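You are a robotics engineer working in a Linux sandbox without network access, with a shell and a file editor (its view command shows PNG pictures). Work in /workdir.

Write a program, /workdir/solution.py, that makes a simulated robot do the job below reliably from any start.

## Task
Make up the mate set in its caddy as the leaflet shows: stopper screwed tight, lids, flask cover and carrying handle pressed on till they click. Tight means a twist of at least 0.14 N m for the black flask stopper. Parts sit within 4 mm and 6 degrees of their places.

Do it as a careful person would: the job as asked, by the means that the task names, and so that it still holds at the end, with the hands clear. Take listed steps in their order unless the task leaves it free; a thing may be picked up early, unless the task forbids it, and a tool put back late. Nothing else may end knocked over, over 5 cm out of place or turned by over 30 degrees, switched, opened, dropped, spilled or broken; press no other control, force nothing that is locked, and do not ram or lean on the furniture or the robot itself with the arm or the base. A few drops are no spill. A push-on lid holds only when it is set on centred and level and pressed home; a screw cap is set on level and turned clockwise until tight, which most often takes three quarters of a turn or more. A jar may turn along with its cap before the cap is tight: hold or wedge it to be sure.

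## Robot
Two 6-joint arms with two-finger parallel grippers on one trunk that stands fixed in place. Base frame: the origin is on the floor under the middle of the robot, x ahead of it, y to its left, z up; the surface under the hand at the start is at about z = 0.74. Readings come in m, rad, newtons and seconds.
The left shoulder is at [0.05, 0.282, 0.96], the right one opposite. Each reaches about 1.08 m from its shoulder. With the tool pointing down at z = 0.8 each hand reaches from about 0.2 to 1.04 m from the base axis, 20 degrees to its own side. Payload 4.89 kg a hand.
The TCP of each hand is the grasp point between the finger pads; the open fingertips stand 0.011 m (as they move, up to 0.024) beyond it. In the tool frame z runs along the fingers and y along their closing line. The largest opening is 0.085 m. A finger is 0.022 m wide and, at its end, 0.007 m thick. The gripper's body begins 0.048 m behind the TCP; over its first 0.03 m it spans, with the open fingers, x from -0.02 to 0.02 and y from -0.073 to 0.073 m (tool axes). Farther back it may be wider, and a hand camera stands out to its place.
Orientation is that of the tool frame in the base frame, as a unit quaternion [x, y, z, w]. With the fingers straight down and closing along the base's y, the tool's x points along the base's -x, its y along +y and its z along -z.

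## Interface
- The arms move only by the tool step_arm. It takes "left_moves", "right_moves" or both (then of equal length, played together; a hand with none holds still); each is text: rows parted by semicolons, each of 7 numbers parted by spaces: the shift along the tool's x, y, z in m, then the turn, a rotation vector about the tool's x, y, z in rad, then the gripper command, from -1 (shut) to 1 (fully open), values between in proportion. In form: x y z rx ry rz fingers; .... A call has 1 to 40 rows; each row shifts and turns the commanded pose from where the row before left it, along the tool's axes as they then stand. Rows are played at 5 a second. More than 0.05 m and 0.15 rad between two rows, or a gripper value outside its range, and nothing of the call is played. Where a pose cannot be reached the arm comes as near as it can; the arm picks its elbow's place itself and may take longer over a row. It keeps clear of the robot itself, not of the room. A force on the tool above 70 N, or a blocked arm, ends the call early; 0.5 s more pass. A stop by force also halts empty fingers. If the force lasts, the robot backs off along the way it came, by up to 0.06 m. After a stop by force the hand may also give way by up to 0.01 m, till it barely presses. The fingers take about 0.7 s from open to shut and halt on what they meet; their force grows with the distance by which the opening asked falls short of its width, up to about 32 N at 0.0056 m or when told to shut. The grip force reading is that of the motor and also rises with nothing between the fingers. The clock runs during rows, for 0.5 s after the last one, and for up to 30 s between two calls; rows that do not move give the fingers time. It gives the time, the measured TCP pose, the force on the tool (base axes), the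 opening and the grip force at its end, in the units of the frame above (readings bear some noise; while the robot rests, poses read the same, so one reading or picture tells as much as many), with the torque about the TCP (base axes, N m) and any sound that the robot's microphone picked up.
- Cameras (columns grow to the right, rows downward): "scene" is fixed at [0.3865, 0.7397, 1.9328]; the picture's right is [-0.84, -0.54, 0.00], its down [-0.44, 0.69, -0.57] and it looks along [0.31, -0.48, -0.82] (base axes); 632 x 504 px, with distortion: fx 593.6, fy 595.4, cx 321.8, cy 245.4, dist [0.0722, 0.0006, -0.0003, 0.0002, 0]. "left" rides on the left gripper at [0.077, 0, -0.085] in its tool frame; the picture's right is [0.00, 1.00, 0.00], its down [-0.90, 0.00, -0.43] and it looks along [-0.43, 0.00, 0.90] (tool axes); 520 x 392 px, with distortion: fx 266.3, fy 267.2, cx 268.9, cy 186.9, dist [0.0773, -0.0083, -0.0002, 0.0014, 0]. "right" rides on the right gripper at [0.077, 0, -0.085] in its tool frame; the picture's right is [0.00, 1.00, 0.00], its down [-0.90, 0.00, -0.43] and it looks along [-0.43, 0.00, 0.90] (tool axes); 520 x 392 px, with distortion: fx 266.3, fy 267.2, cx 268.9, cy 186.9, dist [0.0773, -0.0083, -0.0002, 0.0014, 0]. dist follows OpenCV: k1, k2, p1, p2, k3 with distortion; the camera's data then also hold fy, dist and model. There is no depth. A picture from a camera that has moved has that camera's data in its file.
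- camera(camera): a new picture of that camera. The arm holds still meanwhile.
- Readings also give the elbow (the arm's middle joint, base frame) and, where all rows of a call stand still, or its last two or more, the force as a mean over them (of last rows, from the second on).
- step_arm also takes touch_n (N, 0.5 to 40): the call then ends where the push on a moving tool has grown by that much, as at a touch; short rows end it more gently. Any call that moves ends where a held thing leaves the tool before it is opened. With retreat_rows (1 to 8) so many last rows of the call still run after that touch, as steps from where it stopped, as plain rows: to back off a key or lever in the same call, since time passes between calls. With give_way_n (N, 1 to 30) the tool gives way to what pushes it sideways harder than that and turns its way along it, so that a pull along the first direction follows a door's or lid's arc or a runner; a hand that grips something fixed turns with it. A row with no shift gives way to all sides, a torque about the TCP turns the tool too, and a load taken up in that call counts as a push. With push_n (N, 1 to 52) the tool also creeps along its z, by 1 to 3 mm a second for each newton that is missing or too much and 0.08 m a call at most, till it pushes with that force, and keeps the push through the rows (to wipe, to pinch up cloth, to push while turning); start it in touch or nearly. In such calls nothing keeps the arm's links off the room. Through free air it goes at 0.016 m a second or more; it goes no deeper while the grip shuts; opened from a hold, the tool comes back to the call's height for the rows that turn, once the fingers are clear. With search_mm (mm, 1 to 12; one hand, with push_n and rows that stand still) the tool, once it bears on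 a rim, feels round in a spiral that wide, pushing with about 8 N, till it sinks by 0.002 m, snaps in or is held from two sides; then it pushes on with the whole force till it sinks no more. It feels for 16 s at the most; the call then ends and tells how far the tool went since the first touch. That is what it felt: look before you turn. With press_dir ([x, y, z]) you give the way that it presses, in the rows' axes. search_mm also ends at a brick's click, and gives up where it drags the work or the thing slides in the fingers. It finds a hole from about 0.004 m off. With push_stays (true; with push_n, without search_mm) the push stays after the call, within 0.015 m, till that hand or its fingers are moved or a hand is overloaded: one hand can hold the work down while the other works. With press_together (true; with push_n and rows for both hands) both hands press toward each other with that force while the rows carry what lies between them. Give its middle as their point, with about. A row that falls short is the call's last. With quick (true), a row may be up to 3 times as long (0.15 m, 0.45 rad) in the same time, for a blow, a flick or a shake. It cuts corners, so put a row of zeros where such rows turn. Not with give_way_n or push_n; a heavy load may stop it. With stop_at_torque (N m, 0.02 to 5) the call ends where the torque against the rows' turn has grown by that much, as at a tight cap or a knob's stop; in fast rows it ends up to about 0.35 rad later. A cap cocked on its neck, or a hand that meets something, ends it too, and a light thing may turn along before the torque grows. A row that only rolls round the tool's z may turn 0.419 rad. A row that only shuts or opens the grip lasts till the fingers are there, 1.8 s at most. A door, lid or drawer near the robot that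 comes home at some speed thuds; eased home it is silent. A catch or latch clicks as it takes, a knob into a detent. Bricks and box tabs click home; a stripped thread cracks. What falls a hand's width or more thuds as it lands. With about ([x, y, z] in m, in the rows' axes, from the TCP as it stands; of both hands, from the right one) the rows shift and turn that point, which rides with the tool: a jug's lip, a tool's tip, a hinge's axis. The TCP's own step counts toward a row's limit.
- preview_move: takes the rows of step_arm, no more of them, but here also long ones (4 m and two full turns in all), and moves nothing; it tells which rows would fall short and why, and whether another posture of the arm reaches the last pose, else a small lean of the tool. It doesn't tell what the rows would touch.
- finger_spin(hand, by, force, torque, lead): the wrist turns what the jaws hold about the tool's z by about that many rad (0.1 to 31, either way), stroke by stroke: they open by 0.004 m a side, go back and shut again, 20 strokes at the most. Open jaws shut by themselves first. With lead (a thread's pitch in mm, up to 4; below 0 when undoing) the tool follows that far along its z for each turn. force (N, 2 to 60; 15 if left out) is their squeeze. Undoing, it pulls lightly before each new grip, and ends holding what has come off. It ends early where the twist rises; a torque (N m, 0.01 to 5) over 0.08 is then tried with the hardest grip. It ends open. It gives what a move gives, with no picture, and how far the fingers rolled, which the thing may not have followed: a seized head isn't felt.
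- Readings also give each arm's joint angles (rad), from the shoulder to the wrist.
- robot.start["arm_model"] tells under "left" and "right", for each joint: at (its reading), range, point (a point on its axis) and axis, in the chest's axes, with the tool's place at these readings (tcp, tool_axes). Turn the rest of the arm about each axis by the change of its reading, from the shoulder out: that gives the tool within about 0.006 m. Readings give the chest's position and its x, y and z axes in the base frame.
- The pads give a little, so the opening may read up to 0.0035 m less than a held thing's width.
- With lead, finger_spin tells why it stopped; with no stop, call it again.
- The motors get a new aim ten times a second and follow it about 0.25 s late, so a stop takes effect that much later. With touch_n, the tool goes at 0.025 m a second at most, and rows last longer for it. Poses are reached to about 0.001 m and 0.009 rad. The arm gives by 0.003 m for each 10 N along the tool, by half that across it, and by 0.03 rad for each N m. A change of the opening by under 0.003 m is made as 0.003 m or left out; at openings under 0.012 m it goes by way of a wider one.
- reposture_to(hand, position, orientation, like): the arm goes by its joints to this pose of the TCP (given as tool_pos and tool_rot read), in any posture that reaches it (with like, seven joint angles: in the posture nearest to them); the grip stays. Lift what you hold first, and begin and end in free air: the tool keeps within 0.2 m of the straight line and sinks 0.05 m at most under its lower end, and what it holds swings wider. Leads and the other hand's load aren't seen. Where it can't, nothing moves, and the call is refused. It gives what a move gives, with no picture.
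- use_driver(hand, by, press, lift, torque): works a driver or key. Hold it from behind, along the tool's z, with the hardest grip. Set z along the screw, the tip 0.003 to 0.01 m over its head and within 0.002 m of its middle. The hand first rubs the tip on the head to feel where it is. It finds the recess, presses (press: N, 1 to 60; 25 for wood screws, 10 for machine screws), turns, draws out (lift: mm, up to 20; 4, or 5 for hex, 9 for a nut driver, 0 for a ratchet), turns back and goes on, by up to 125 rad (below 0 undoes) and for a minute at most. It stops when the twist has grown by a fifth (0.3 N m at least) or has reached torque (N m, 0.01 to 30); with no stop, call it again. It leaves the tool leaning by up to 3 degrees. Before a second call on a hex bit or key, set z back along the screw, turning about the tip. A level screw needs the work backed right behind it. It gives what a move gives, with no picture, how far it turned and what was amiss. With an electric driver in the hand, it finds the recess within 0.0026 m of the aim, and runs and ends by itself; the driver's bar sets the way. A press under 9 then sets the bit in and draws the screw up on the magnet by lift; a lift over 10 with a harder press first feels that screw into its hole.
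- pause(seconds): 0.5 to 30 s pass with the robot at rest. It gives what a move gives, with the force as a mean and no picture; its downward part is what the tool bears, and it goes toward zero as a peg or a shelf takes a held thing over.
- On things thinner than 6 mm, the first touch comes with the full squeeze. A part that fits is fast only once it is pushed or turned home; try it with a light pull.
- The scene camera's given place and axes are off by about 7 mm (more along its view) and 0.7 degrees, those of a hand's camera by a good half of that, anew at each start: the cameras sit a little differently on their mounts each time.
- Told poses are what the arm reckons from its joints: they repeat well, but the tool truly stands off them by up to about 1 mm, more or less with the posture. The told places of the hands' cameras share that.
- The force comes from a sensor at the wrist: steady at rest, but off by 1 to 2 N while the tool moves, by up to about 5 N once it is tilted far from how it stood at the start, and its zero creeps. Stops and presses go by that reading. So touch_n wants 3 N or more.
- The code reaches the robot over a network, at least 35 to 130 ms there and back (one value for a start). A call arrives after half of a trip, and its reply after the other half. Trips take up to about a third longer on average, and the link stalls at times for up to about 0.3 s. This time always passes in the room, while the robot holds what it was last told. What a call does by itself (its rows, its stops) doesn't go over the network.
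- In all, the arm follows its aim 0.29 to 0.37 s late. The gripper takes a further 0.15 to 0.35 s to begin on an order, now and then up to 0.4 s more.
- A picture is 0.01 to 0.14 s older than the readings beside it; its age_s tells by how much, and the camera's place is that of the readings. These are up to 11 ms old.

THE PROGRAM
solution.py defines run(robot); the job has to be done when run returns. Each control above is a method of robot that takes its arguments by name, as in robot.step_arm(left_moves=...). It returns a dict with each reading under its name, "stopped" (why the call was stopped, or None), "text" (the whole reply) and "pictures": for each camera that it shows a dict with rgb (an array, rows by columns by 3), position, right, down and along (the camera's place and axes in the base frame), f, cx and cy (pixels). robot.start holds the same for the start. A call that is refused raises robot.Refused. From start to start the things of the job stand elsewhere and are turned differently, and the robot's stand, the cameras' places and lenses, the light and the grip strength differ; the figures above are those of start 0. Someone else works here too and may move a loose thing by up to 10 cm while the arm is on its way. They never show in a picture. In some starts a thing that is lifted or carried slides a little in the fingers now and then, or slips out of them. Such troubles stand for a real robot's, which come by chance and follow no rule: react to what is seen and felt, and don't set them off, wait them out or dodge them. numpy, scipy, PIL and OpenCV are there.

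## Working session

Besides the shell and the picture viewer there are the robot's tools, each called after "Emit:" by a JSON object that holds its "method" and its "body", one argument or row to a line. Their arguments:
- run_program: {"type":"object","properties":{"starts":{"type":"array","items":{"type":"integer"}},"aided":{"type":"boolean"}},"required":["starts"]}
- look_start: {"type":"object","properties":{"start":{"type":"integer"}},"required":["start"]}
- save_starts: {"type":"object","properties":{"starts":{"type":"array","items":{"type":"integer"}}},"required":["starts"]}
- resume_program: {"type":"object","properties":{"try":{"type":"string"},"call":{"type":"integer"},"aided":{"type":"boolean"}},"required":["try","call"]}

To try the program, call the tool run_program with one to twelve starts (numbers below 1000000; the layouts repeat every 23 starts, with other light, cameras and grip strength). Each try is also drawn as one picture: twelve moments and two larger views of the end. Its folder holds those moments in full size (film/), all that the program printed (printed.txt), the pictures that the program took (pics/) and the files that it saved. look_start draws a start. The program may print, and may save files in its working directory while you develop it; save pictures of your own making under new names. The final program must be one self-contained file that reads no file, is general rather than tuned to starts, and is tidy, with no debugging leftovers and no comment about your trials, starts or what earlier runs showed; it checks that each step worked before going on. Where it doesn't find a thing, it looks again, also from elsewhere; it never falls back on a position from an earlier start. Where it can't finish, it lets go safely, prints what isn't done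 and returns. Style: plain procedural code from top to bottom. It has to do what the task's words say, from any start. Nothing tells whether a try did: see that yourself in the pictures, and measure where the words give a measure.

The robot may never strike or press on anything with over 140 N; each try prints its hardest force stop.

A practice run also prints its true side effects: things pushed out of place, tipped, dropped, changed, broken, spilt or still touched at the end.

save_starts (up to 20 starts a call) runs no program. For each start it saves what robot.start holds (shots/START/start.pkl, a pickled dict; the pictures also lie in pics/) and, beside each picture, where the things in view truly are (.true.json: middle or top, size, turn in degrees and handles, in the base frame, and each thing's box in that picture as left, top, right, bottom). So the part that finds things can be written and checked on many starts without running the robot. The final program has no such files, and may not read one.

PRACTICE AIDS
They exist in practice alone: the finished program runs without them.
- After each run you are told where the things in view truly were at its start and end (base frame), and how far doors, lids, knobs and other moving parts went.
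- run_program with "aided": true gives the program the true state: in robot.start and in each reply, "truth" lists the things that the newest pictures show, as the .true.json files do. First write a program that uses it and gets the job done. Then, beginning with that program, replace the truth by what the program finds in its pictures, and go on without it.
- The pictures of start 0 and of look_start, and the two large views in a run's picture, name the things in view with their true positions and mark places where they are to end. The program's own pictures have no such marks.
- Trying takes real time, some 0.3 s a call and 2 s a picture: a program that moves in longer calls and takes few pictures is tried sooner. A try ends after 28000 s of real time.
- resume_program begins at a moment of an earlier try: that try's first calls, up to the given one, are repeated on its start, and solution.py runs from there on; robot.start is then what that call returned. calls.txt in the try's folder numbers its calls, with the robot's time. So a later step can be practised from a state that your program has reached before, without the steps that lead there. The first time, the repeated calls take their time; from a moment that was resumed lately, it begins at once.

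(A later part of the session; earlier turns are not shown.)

View /workdir/v/a.png

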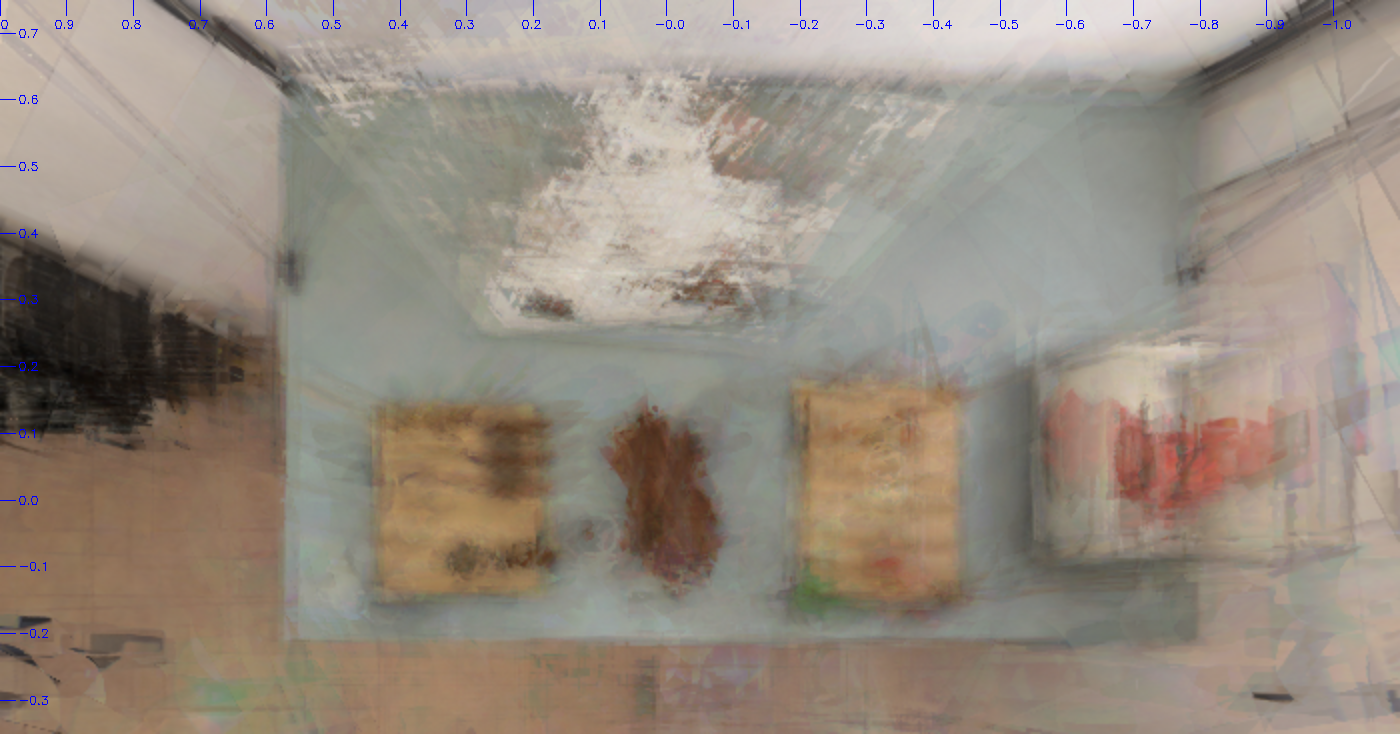

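View /workdir/v/b.png

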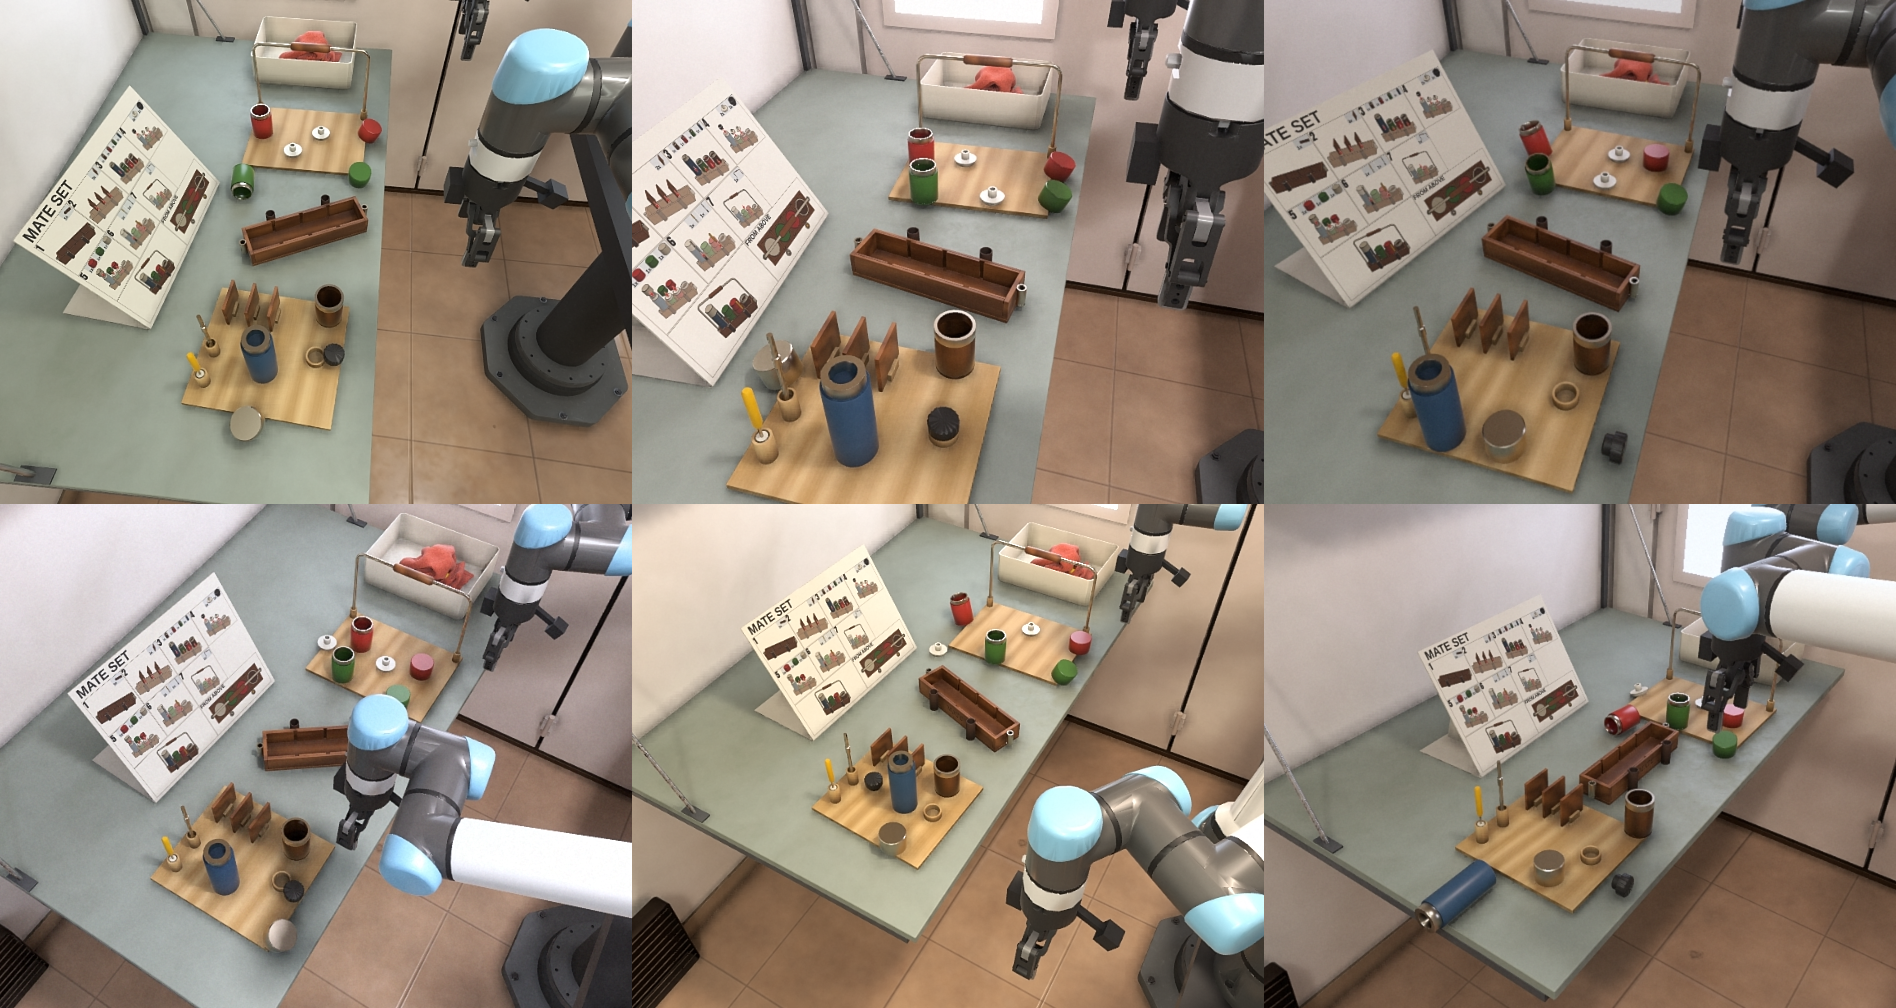

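```bash
cd /workdir; ls dev; wc -l dev/p*.py
```

```text
all3.sh
allplan.sh
base.py
build.py
calib0.py
devtail.py
e_go.py
e_screw.py
e_survey.py
e_tw.py
fit1.pkl
fit1.py
fit1b.pkl
fit1b.py
fit2.py
fit3.pkl
fit3.py
lab.py
mos.py
p1_geom.py
p2_shape.py
p3_parts.py
p4_arm.py
p5_see.py
p6_find.py
p7_track.py
p8_plan.py
p9_job.py
pic.py
refine.py
shapefit.py
st.py
state.pkl
sub.py
surveys
t_survey.py
tr.sh
x1.pkl
x1.py
x10.py
x11.py
x12.py
x13.py
x2.py
x20.py
x21.py
x22.py
x23.py
x24.py
x25.py
x26.py
x27.py
x28.py
x29.py
x3.py
x4.py
x5.py
x6.pkl
x6.py
x7.py
x8.py
x9.py
   87 dev/p1_geom.py
  133 dev/p2_shape.py
   81 dev/p3_parts.py
  256 dev/p4_arm.py
  246 dev/p5_see.py
  228 dev/p6_find.py
  218 dev/p7_track.py
  199 dev/p8_plan.py
  386 dev/p9_job.py
   15 dev/pic.py
 1849 total
```

```bash
cd /workdir/dev; cat p1_geom.py p2_shape.py p3_parts.py
```

```text
"""Makes up the mate set in its caddy, in the order of the leaflet.

Every thing is a model of cylinders and boxes. The models are fitted to the edges in the hand cameras' pictures, and
the same models keep the arms clear of the room. Each step is looked at afterwards and done again if it did not hold.
"""
import collections
import contextlib
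import functools
import itertools

import cv2
import numpy as np
from scipy.spatial import cKDTree
from scipy.spatial.transform import Rotation

MM = 0.001
X, Y, Z = np.eye(3)
STILL = np.eye(4)
BOTH = (1, -1)


class Trouble(Exception):
    """A step did not go as planned."""


# ---------------------------------------------------------------- poses (4 x 4 matrices)

def unit(v):
    return np.asarray(v, float) / np.linalg.norm(v)


def pose(at=(0, 0, 0), axes=None):
    T = STILL.copy()
    T[:3, 3] = at
    if axes is not None:
        T[:3, :3] = axes
    return T


def turn(vector):
    return pose(axes=cv2.Rodrigues(np.asarray(vector, float))[0])


def inverse(T):
    return np.linalg.inv(T)


def apply(T, points):
    return np.asarray(points) @ T[:3, :3].T + T[:3, 3]


def nudge(six):
    return pose(six[:3]) @ turn(six[3:])


def difference(A, B):
    """The shift and turn, in the axes of A, that lead from A to B."""
    D = inverse(A) @ B
    return np.r_[D[:3, 3], Rotation.from_matrix(D[:3, :3]).as_rotvec()]


def angle(a, b):
    return np.arccos(np.clip(np.dot(a, b), -1, 1))


def swing(a, b):
    """The shortest turn that takes direction a to direction b."""
    across = np.cross(a, b)
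    if np.linalg.norm(across) < 1e-9:
        across = np.cross(a, X if abs(a[0]) < 0.9 else Y)
    return turn(unit(across) * angle(a, b))


def heading(T):
    return np.arctan2(T[1, 0], T[0, 0])


def flat(x, y, z, yaw):
    return pose([x, y, z]) @ turn(Z * yaw)


def compass(yaw):
    return np.array([np.cos(yaw), np.sin(yaw), 0.0])


def circle(count):
    return np.arange(count) * 2 * np.pi / count


# ---------------------------------------------------------------- models of the things (given in mm)

COLOURS = ['table', 'pine', 'brown', 'blue', 'green', 'red', 'yellow', 'white', 'black', 'steel', 'dark']


def rod(a, b, radius, colour='table', rims='', caps=''):
    """A cylinder from a to b. Of its ends ('a', 'b'), rims names those that show an edge and caps the closed ones."""
    return dict(a=np.array(a) * MM, b=np.array(b) * MM, radius=radius * MM, colour=colour, rims=rims, caps=caps)


def drum(low, high, radius, colour='table', rims='ab', caps='', x=0, y=0):
    return rod([x, y, low], [x, y, high], radius, colour, rims, caps)


def box(xs, ys, zs, colour='table'):
    low, high = np.sort(np.array([xs, ys, zs]) * MM, axis=1).T
    return dict(middle=(low + high) / 2, half=(high - low) / 2, colour=colour)


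def spread(a, b, step):
    count = max(1, int(round(np.linalg.norm(b - a) / step)))
    return a + np.outer((np.arange(count) + 0.5) / count, b - a)


def line(a, b, step=4):
    points = spread(np.array(a) * MM, np.array(b) * MM, step * MM)
    return np.hstack([points, np.tile(unit(np.subtract(b, a)), (len(points), 1))])


def ring(middle, radius, axis=Z):
    turns = circle(int(np.clip(round(radius * 1.6), 12, 40)))
    u, v = swing(Z, axis)[:3, :2].T
    out = np.outer(np.cos(turns), u) + np.outer(np.sin(turns), v)
    return np.hstack([(np.array(middle) + out * radius) * MM, np.cross(axis, out)])


def frame(xs, ys, z, step=4):
    corners = [[xs[0], ys[0], z], [xs[1], ys[0], z], [xs[1], ys[1], z], [xs[0], ys[1], z]]
    return np.vstack([line(corners[i - 1], corners[i], step) for i in range(4)])


def cage(xs, ys, zs, step=4):
    posts = [line([x, y, zs[0]], [x, y, zs[1]], step) for x in xs for y in ys]
    return np.vstack([frame(xs, ys, zs[0], step), frame(xs, ys, zs[1], step)] + posts)


def model(rods=(), boxes=(), edges=(), **more):
    """Puts solids and edges together. The skin is a set of points on the solids, each with a normal and a colour."""
    edges, patches = [np.zeros((0, 6))] + list(edges), [(np.zeros((0, 3)), Z, 'table')]
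    for r in rods:
        axis, size = unit(r['b'] - r['a']), r['radius'] / MM
        edges += [ring(r[end] / MM, size, axis) for end in r['rims']]
        for k, middle in enumerate(spread(r['a'], r['b'], 9 * MM)):
            points = ring(middle / MM, size, axis)[k % 3::3, :3]
            patches.append((points, (points - middle) / r['radius'], r['colour']))
        patches += [(ring(r[end] / MM, size * k, axis)[::2, :3], axis if end == 'b' else -axis, r['colour'])
                    for end in r['caps'] for k in (0.4, 0.8)]
    for b in boxes:
        ticks = [spread(-h * np.ones(1), h * np.ones(1), max(12 * MM, h / 6))[:, 0] for h in b['half']]
        for k, sign in np.ndindex(3, 2):
            face = [b['half'][k] * BOTH[sign] if i == k else ticks[i] for i in range(3)]
            points = b['middle'] + np.stack(np.meshgrid(*face), -1).reshape(-1, 3)
            patches.append((points, np.eye(3)[k] * BOTH[sign], b['colour']))
    m = dict(more, edges=np.vstack(edges), skin=np.vstack([points for points, _, _ in patches]))
    m['normals'] = np.vstack([normals + 0 * points for points, normals, _ in patches])
    m['colours'] = np.array([COLOURS.index(colour) for points, _, colour in patches for _ in points], int)
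    m['start'] = np.array([r['a'] for r in rods]).reshape(-1, 3)
    m['axis'] = np.array([unit(r['b'] - r['a']) for r in rods]).reshape(-1, 3)
    m['length'] = np.array([np.linalg.norm(r['b'] - r['a']) for r in rods])
    m['radius'] = np.array([r['radius'] for r in rods])
    m['middles'] = np.array([b['middle'] for b in boxes]).reshape(-1, 3)
    m['halves'] = np.array([b['half'] for b in boxes]).reshape(-1, 3)
    sides = [(k, c) for k, r in enumerate(rods) for c in spread(r['a'], r['b'], 4 * MM)]
    m['side_of'] = np.array([k for k, _ in sides], int)
    m['side_at'] = np.array([c for _, c in sides]).reshape(-1, 3)
    m['hull'] = np.vstack([m['edges'][:, :3], m['skin']])
    m['centre'] = (m['hull'].min(0) + m['hull'].max(0)) / 2
    m['reach'] = np.linalg.norm(m['hull'] - m['centre'], axis=1).max()
    return m


def distance(m, points):
    """Signed distance of points, given in the model's axes, from its solids."""
    best = np.full(len(points), np.inf)
    if len(m['radius']):
        d = points[:, None] - m['start']
        along = (d * m['axis']).sum(2)
        out = np.sqrt(np.maximum((d * d).sum(2) - along ** 2, 0)) - m['radius']
        over = np.abs(along - m['length'] / 2) - m['length'] / 2
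        best = (np.hypot(np.maximum(out, 0), np.maximum(over, 0)) + np.minimum(np.maximum(out, over), 0)).min(1)
    if len(m['halves']):
        d = np.abs(points[:, None] - m['middles']) - m['halves']
        best = np.minimum(best, (np.linalg.norm(np.maximum(d, 0), axis=2) + np.minimum(d.max(2), 0)).min(1))
    return best


def hidden(m, points, eye, grow):
    """Which points the model's solids, grown by that much, hide from the eye (all in the model's axes)."""
    rays = eye - points
    found = np.zeros(len(points), bool)
    if len(m['radius']):
        d = points[:, None] - m['start']
        along, rate = (d * m['axis']).sum(2), rays @ m['axis'].T + 1e-12
        a = (rays * rays).sum(1)[:, None] - rate ** 2 + 1e-12
        b = (d * rays[:, None]).sum(2) - along * rate
        root = b * b - a * ((d * d).sum(2) - along ** 2 - (m['radius'] + grow) ** 2)
        half = np.sqrt(np.maximum(root, 0))
        low, high = (-grow - along) / rate, (m['length'] + grow - along) / rate
        enter = np.maximum(np.maximum((-b - half) / a, np.minimum(low, high)), 0)
        leave = np.minimum(np.minimum((-b + half) / a, np.maximum(low, high)), 1)
        found |= ((root > 0) & (enter < leave)).any(1)
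    if len(m['halves']):
        d, rate = m['middles'] - points[:, None], rays[:, None] + 1e-12
        low, high = (d - m['halves'] - grow) / rate, (d + m['halves'] + grow) / rate
        found |= (np.maximum(np.minimum(low, high).max(2), 0) < np.minimum(np.maximum(low, high).min(2), 1)).any(1)
    return found


def outline(m, eye):
    """Points and directions of all edges of a model as seen from the eye, the sides of its rods included."""
    k = m['side_of']
    axis, radius = m['axis'][k], m['radius'][k][:, None]
    to_eye = eye - m['side_at']
    to_eye -= axis * (to_eye * axis).sum(1, keepdims=True)
    far = np.maximum(np.linalg.norm(to_eye, axis=1, keepdims=True), 1e-9)
    cosine = np.minimum(radius / far, 1)
    middle = m['side_at'] + to_eye / far * radius * cosine
    across = np.cross(axis, to_eye / far) * radius * np.sqrt(1 - cosine ** 2)
    points = np.vstack([m['edges'][:, :3], middle + across, middle - across])
    real = np.r_[np.ones(len(m['edges']), bool), cosine[:, 0] < 0.95, cosine[:, 0] < 0.95]
    return points, np.vstack([m['edges'][:, 3:], axis, axis]), real


# ---------------------------------------------------------------- the set and its surroundings

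DIVIDERS = ('divider 1', 'divider 2', 'divider 3')
POURERS = ('pourer 1', 'pourer 2')


def caddy_model():
    slots = (-68, 0, 68)
    walls = [box((-140.6, 140.6), (31 * s, 40 * s), (0, 46), 'brown') for s in BOTH]
    walls += [box((133 * s, 140.6 * s), (-40, 40), (0, 46), 'brown') for s in BOTH]
    tubes = [drum(3, 56, 10.6, 'dark', 'b', x=68 * s, y=-50) for s in BOTH]
    tubes += [drum(15, 46, 7.8, 'steel', 'b', x=147.8 * s) for s in BOTH]
    edges = [cage((-140.6, 140.6), (-39.8, 39.8), (0, 46)), frame((-133, 133), (-31, 31), 46)]
    edges += [ring([68 * s, -50, 56], 9.1) for s in BOTH] + [ring([147.8 * s, 0, 46], 5.6) for s in BOTH]
    edges += [line([x + 4.5 * k, 31.5 * s, 46], [x + 4.5 * k, 34.5 * s, 46], 1.5) for x in slots for k in BOTH for s in BOTH]
    return model(tubes, walls + [box((-133, 133), (-31, 31), (0, 8), 'brown')], edges, kind='caddy', size=0.04)


def left_board_model():
    stands = [drum(0, 38, 11.5, 'pine', 'b', x=110, y=y) for y in (20, 80)] + [drum(0, 16, 17.2, 'pine', 'b', x=-90)]
    cleats = [box((x + 3.5 * s, x + 9 * s), (-90, -60), (0, 10), 'pine') for x in (10, 55, 100) for s in BOTH]
    return model(stands, [box((-139.6, 139.6), (-124.6, 124.6), (-11, 0), 'pine')] + cleats,
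                 [frame((-139.6, 139.6), (-124.6, 124.6), 0)], kind='board', size=0.12)


def right_board_model():
    stands = [drum(0, 27, 8.8, 'pine', 'b', x=148 * s, y=-100) for s in BOTH]
    return model(stands, [box((-159.6, 159.6), (-119.7, 119.7), (-11, 0), 'pine')],
                 [frame((-159.6, 159.6), (-119.7, 119.7), 0)], kind='board', size=0.12)


def handle_model():
    rods = [rod([148 * s, 0, 0], [148 * s, 0, 190.5], 3.9, 'steel') for s in BOTH]
    rods += [rod([148 * s, 0, 190.5], [134.5 * s, 0, 204], 3.9, 'steel') for s in BOTH]
    rods += [rod([134.5 * s, 0, 204], [48 * s, 0, 204], 3.9, 'steel') for s in BOTH]
    return model(rods + [rod([-48, 0, 204], [48, 0, 204], 9.9, 'brown', 'ab')], kind='arch', size=0.01)


def tin_model(colour):
    return model([drum(0, 64.5, 27.6, colour, caps='a'), drum(64.5, 76, 25, 'steel', 'b')],
                 edges=[ring([0, 0, 76], 22.7)], kind='round', size=0.027, colour=colour)


def cap_model(radius, height, top, colour):
    return model([drum(0, height - 1.5, radius, colour, 'a'), drum(height - 1.5, height, top, colour, 'b', 'b')],
                 edges=[ring([0, 0, 0], radius - 2.6)], kind='round', size=0.02, colour=colour)


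MODELS = {
    'table': model(boxes=[box((600, 1400), (-1000, 1000), (-50, 0))]),
    'unseen': model(boxes=[box((600, 1400), (-1000, 1000), (0, 260))]),
    'beyond': model(boxes=[box((-170, 220), (-480, -205), (-11, 105))]),
    'leaflet': model(boxes=[box((0, 2), (-210, 210), (0, 297), 'white'), box((2, 40), (-205, 205), (25, 290), 'white')],
                     edges=[cage((0, 0.1), (-210, 210), (0, 297), 10)], kind='leaflet', size=0.1, colour='white'),
    'left board': dict(left_board_model(), colour='pine'),
    'right board': dict(right_board_model(), colour='pine'),
    'caddy': dict(caddy_model(), colour='brown'),
    'flask': model([drum(0, 128, 27.6, 'blue', caps='a'), drum(128, 142, 24.2, 'steel', 'b')],
                   edges=[ring([0, 0, 142], 15.7)], kind='round', size=0.027, colour='blue'),
    'green tin': tin_model('green'),
    'red tin': tin_model('red'),
    'mate': model([drum(0, 66, 27.6, 'brown', 'a', 'a'), drum(66, 80, 28.2, 'steel')],
                  edges=[ring([0, 0, 80], 23.7)], kind='round', size=0.027, colour='brown'),
    'stopper': model([drum(0, 13.3, 12.9, 'black', 'a', 'a'), drum(13.3, 26.7, 19.9, 'black', caps='a'),
                      drum(26.7, 29, 18.4, 'black', 'b', 'b')], kind='round', size=0.014, colour='black'),
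    'green lid': cap_model(28.4, 36, 28.3, 'green'),
    'red lid': cap_model(28.4, 36, 28.3, 'red'),
    'cover': cap_model(27.6, 40, 26.6, 'steel'),
    'straw': model([drum(0, 150, 3.3, 'steel', 'b')], kind='round', size=0.003, colour='steel'),
    'brush': model([drum(0, 40, 6.5, 'white'), drum(40, 60, 1, 'steel', ''), drum(60, 123, 5.8, 'yellow', '')],
                   kind='round', size=0.005, colour='yellow'),
    'handle': dict(handle_model(), colour='brown'),
}
MODELS.update(dict.fromkeys(DIVIDERS, model(
    boxes=[box((-3, 3), (-34.3, 34.3), (0, 66), 'brown')], edges=[cage((-3, 3), (-34.3, 34.3), (0, 66))],
    kind='plate', size=0.01, colour='brown')))
MODELS.update(dict.fromkeys(POURERS, model(
    [drum(0, 8, 20.2, 'white', 'a'), drum(8, 10.3, 24.4, 'white', 'b', 'b'), drum(10.3, 26, 8.8, 'white', 'b')],
    edges=[ring([0, 0, 26.3], 5.7)], kind='round', size=0.014, colour='white')))
```

```bash
cd /workdir/dev; cat p4_arm.py
```

```text
# ---------------------------------------------------------------- the arms: what they reach and what they would touch

UPPER_ARM, FOREARM, SIDESTEP, WRIST, HAND = 0.425, 0.392, 0.134, 0.1, 0.242
LOWEST = np.array([-2.9, -1.6, 0.22, -1.1, 0.45, -2.92])
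HIGHEST = np.array([2.9, 1.9, 2.7, 4.7, 2.7, 2.92])
WIDEST = 0.085
CAMERA = pose([0.077, 0, -0.085]) @ turn(-Y * 0.445) @ turn(Z * np.pi / 2)
HANDS = ('left', 'right')

arms = {}       # hand: its pose, opening, forces, camera mount and what it holds
world = {}      # name: pose of every thing that is known to rest somewhere


def other(hand):
    return HANDS[hand == 'left']


def dot(a, b):
    return (a * b).sum(-1)


def facing(at, yaw, lean=0.0):
    """The tool pose with the fingers down, leaning the way that the camera looks."""
    return pose(at) @ turn(Z * yaw) @ turn(Y * (np.pi - lean))


def arm_plane(bearing):
    ahead = np.stack([np.cos(bearing), np.sin(bearing), np.zeros_like(bearing)], -1)
    return ahead, np.cross(Z, ahead)


def joints(hand, poses):
    """The joint angles for a stack of tool poses."""
    side, along = arms[hand]['side'], poses[..., :3, 2]
    wrist = poses[..., :3, 3] - along * HAND - arms[hand]['base']
    out = np.maximum(np.hypot(wrist[..., 0], wrist[..., 1]), SIDESTEP)
    bearing = np.arctan2(wrist[..., 1], wrist[..., 0]) + side * np.arcsin(SIDESTEP / out)
    ahead, left = arm_plane(bearing)
    link = np.cross(along, left)
    link /= np.linalg.norm(link, axis=-1, keepdims=True) + 1e-12
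    u, v = dot(wrist - link * WRIST, ahead), (wrist - link * WRIST)[..., 2]
    elbow = np.arccos(np.clip((u * u + v * v - UPPER_ARM ** 2 - FOREARM ** 2) / (2 * UPPER_ARM * FOREARM), -1, 1))
    shoulder = np.arctan2(u, v) - np.arctan2(FOREARM * np.sin(elbow), UPPER_ARM + FOREARM * np.cos(elbow))
    pitch = shoulder + elbow + np.arctan2(link[..., 2], dot(link, ahead))
    yaw = np.arccos(np.clip(-side * dot(along, left), -1, 1))
    roll = -side * np.arctan2(dot(poses[..., :3, 1], link), -dot(poses[..., :3, 0], link))
    return np.stack([-side * bearing, shoulder, elbow, pitch, yaw, roll], -1)


def reaches(hand, poses):
    q = joints(hand, poses)
    return ((q > LOWEST) & (q < HIGHEST)).all(-1)


def skeleton(hand, q):
    """For a stack of joint angles: the corners of the arm from the shoulder to the wrist, and the tool poses."""
    side, base = arms[hand]['side'], arms[hand]['base']
    ahead, left = arm_plane(-side * q[:, 0])
    shoulder, elbow, pitch, yaw, roll = (q[:, k, None] for k in range(1, 6))
    inward = -side * left * SIDESTEP
    bend = base + UPPER_ARM * (np.sin(shoulder) * ahead + np.cos(shoulder) * Z)
    end = bend + FOREARM * (np.sin(shoulder + elbow) * ahead + np.cos(shoulder + elbow) * Z)
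    link = np.cos(pitch - shoulder - elbow) * ahead + np.sin(pitch - shoulder - elbow) * Z
    wrist = end + inward + link * WRIST
    along = np.sin(yaw) * np.cross(left, link) - side * np.cos(yaw) * left
    x = -np.cos(roll) * link + side * np.sin(roll) * np.cross(along, link)
    poses = np.tile(np.eye(4), (len(q), 1, 1))
    poses[:, :3] = np.stack([x, np.cross(along, x), along, wrist + along * HAND], -1)
    corners = [base + inward, bend + inward, bend, end, end - inward * 0.15, end + inward - link * 0.025, wrist,
               wrist - along * 0.025, wrist + along * 0.09]
    return np.stack(corners, 1), poses


def fingertip(width):
    """How far the fingertips stand beyond the TCP."""
    return np.sqrt(0.0575 ** 2 - (width / 2 - 0.0057) ** 2) - 0.033


def gripper_balls(width):
    """Balls (x, y, z, radius) that cover the gripper and its camera."""
    tip, half = fingertip(width) / MM, width / 2 / MM
    finger = [(x, half + 3.5, tip - z, 3.5) for x in (-7.5, -2.5, 2.5, 7.5) for z in (3.5, 9, 15)]
    finger += [(x, half + y, tip, 0) for x in (-11, 11) for y in (0, 7)]
    finger += [(x, half + 7, tip - z, 7) for x in (-6, 6) for z in (16, 24, 32, 40)]
    for x in (-9, 9):
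        finger += [(x, half + y, tip - 49, 12) for y in (9, 20)]
        finger += [(x, 13 + (half - 5.5) * k, -77 + (tip + 33) * k, 11) for k in (0.3, 0.65)]
        finger += [(x, 62 + (half - 37) * k, -88 + (tip + 37) * k, 14) for k in (0, 0.35, 0.7)]
    finger += [(x, 24, -84, 21) for x in (-12, 12)]
    body = [(0, 0, -z, 43) for z in (106, 125, 145)] + [(83, 0, -97, 26), (52, 0, -118, 20), (-46, 0, -128, 28)]
    return np.vstack([finger, np.array(finger) * [1, -1, 1, 1], body]) * MM


def arm_balls(hand, poses, width, load):
    """Middles (pose, ball, 3) and radii of the balls that cover an arm, its gripper and the points of its load."""
    corners = skeleton(hand, joints(hand, poses))[0]
    links = [corners[:, k, None] + (corners[:, k + 1] - corners[:, k])[:, None] * np.linspace(0, 1, count)[:, None]
             for k, count in enumerate((8, 3, 18, 1, 6, 5, 1, 5))]
    balls = gripper_balls(width)
    if load is not None:
        balls = np.vstack([balls, np.c_[load, np.zeros(len(load))]])
    middles = np.concatenate(links + [balls[:, :3] @ poses[:, :3, :3].transpose(0, 2, 1) + poses[:, None, :3, 3]], 1)
    return middles, np.r_[np.full(11, 0.07), np.linspace(0.06, 0.042, 5), np.full(31, 0.042), balls[:, 3]]


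def load_of(hand):
    """Points on what the hand holds, in the tool's axes."""
    arm = arms[hand]
    return apply(arm['hold'], MODELS[arm['held']]['hull'][::3]) if arm['held'] else None


def gap_to_things(middles, radii, things):
    """The least distance, up to 0.04 m, of each set of balls from the things (name: pose)."""
    points, sizes = middles.reshape(-1, 3), np.tile(radii, len(middles))
    gaps = np.full(len(points), 0.04)
    for name, T in things.items():
        m = MODELS[name]
        low, high = apply(T, m['hull']).min(0) - 0.04, apply(T, m['hull']).max(0) + 0.04
        near = np.flatnonzero((points[:, 2] - sizes < high[2]) & (points[:, 1] + sizes > low[1]))
        near = near[((points[near] + sizes[near, None] > low) & (points[near] - sizes[near, None] < high)).all(1)]
        if len(near):
            gaps[near] = np.minimum(gaps[near], distance(m, apply(inverse(T), points[near])) - sizes[near])
    return gaps.reshape(len(middles), -1).min(1)


def gap_to_arm(middles, radii, hand, at, width):
    """The least distance, up to 0.06 m, of each set of balls from an arm whose tool stands at that pose."""
    gaps = np.full(len(middles), 0.06)
    theirs, sizes = arm_balls(hand, at[None], width, load_of(hand))
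    for middle, size in zip(theirs[0], sizes):
        if size > 0.006 and np.abs(middles[..., 1] - middle[1]).min() < 0.2:
            gaps = np.minimum(gaps, (np.linalg.norm(middles - middle, axis=2) - radii - size).min(1))
    return gaps


def clearance(hand, poses, width, load=None, things=None):
    """The least distance of the arm from the things, or from the room and the other arm; -1 where it cannot reach."""
    gaps = np.full(len(poses), -1.0)
    within = np.flatnonzero(reaches(hand, poses))
    if len(within):
        middles, radii = arm_balls(hand, poses[within], width, load)
        gaps[within] = gap_to_things(middles, radii, world if things is None else things)
        if things is None:
            partner = arms[other(hand)]
            apart = gap_to_arm(middles, radii, other(hand), partner['at'], partner['width'])
            gaps[within] = np.minimum(gaps[within], apart - 0.01)
    return gaps


# ---------------------------------------------------------------- moving

def note_readings(reply, hands):
    for hand in hands:
        arm = arms[hand]
        arm['told'] = pose(reply[hand + '_tool_pos'], Rotation.from_quat(reply[hand + '_tool_rot']).as_matrix())
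        arm['at'] = pose(arm['offset']) @ arm['told']
        arm['width'] = min(reply[hand + '_gripper_width'], WIDEST)
        arm['twist'] = reply[hand + '_moment'][2]
        arm['clicked'] = arm['clicked'] or any(sound in str(reply.get('heard')) for sound in ('snap', 'click'))
    return reply


def play(robot, hand, steps, **options):
    """Plays steps (shift and turn in the tool's axes) with the fingers as they were last told.

    Where the arm followed, its pose is reckoned from the steps, so that the noise of the readings does not add up.
    """
    arm = arms[hand]
    for first in range(0, len(steps), 40):
        rows, aim = steps[first:first + 40], functools.reduce(np.matmul, map(nudge, steps[first:first + 40]), arm['at'])
        text = '; '.join(' '.join('%.6f' % v for v in [*row, arm['grip']]) for row in rows)
        reply = note_readings(robot.step_arm(**{hand + '_moves': text}, **options), [hand])
        if arm['held'] and (arm['width'] < 0.003 or 'left the tool' in str(reply['stopped'])):
            raise Trouble('the %s slipped out of the fingers' % arm['held'])
        if reply['stopped']:
            break
        if 'push_n' not in options and (np.abs(difference(aim, arm['at'])) < [0.002] * 3 + [0.02] * 3).all():
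            arm['at'] = aim
    return reply


def steps_along(poses):
    return [difference(A, B) for A, B in zip(poses, poses[1:])]


def straight(A, B, step=0.04):
    """Poses on the straight way from A to B."""
    six = difference(A, B)
    count = int(max(np.linalg.norm(six[:3]) / step, np.linalg.norm(six[3:]) / 0.12)) + 1
    return np.array([A @ nudge(six * k) for k in np.linspace(0, 1, count + 1)])


def sweep(hand, A, B, step):
    """Poses on the way from A to B on which every joint turns evenly."""
    first, last = joints(hand, np.array([A, B]))
    for count in range(1, 200):
        poses = skeleton(hand, np.linspace(first, last, count + 1))[1]
        shifts = np.linalg.norm(np.diff(poses[:, :3, 3], axis=0), axis=1)
        turns = np.arccos(np.clip(((poses[1:, :3, :3] * poses[:-1, :3, :3]).sum((1, 2)) - 1) / 2, -1, 1))
        if shifts.max() < step and turns.max() < step * 3:
            break
    return poses


def raised(hand, T, height):
    """The pose straight above T, drawn in towards the shoulder where the arm is too short for that."""
    T = pose(Z * max(height - T[2, 3], 0)) @ T
    inward = unit((arms[hand]['base'] - T[:3, 3]) * [1, 1, 0])
    for _ in range(30):
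        if joints(hand, T)[2] < LOWEST[2]:
            T = pose(inward * 0.01) @ T
    return T


def route(hand, goal, margin=0.02):
    """The corners of the lowest free way to the goal: up, across and down; and whether it is narrow. Or None.

    An empty hand that has far to go passes over the tallest of the loose things, wherever they may stand by now.
    """
    start, width, load = arms[hand]['at'], arms[hand]['width'], load_of(hand)
    ends = np.minimum(clearance(hand, np.array([start, goal]), width, load) - 0.002, margin)
    aloft = 0.94 if load is None and np.linalg.norm((goal - start)[:2, 3]) > 0.05 else 0
    for needed in (margin, 0.008, 0):
        for height in np.arange(max(min(start[2, 3], goal[2, 3]), aloft), 1.3, 0.03):
            up, down = raised(hand, start, height), raised(hand, goal, height)
            legs = (straight(start, up, 0.01), sweep(hand, up, down, 0.02), straight(down, goal, 0.01))
            if all(clearance(hand, legs[k], width, load).min() >= least
                   for k, least in ((1, needed), (0, min(ends[0], needed)), (2, min(ends[1], needed)))):
                return start, up, down, goal, min(needed, *ends) < 0.008


def travel(robot, hand, goal):
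    """Goes to the goal round everything that is known."""
    corners = route(hand, goal)
    if not corners:
        raise Trouble('there is no free way for the %s hand' % hand)
    start, up, down, goal, narrow = corners
    step = 0.035 if arms[hand]['held'] else 0.047
    rise, rests = (0.02, 2) if narrow else (step, 1)
    way = np.concatenate([straight(start, up, rise), [up] * rests, sweep(hand, up, down, step), [down] * rests,
                          straight(down, goal, rise), [goal]])
    reply = play(robot, hand, steps_along(way))
    if reply['stopped'] or np.linalg.norm(arms[hand]['at'][:3, 3] - goal[:3, 3]) > 0.01:
        raise Trouble('the %s hand did not arrive: %s' % (hand, reply['stopped']))


def glide(robot, hand, goal, step=0.03, **options):
    """Goes straight to the goal; tells why it stopped short, if it did."""
    return play(robot, hand, steps_along(straight(arms[hand]['at'], goal, step)), **options)['stopped']


def set_fingers(robot, hand, width):
    arms[hand]['grip'] = float(np.clip(2 * width / WIDEST - 1, -1, 1))
    play(robot, hand, [np.zeros(6)] * 2)
```

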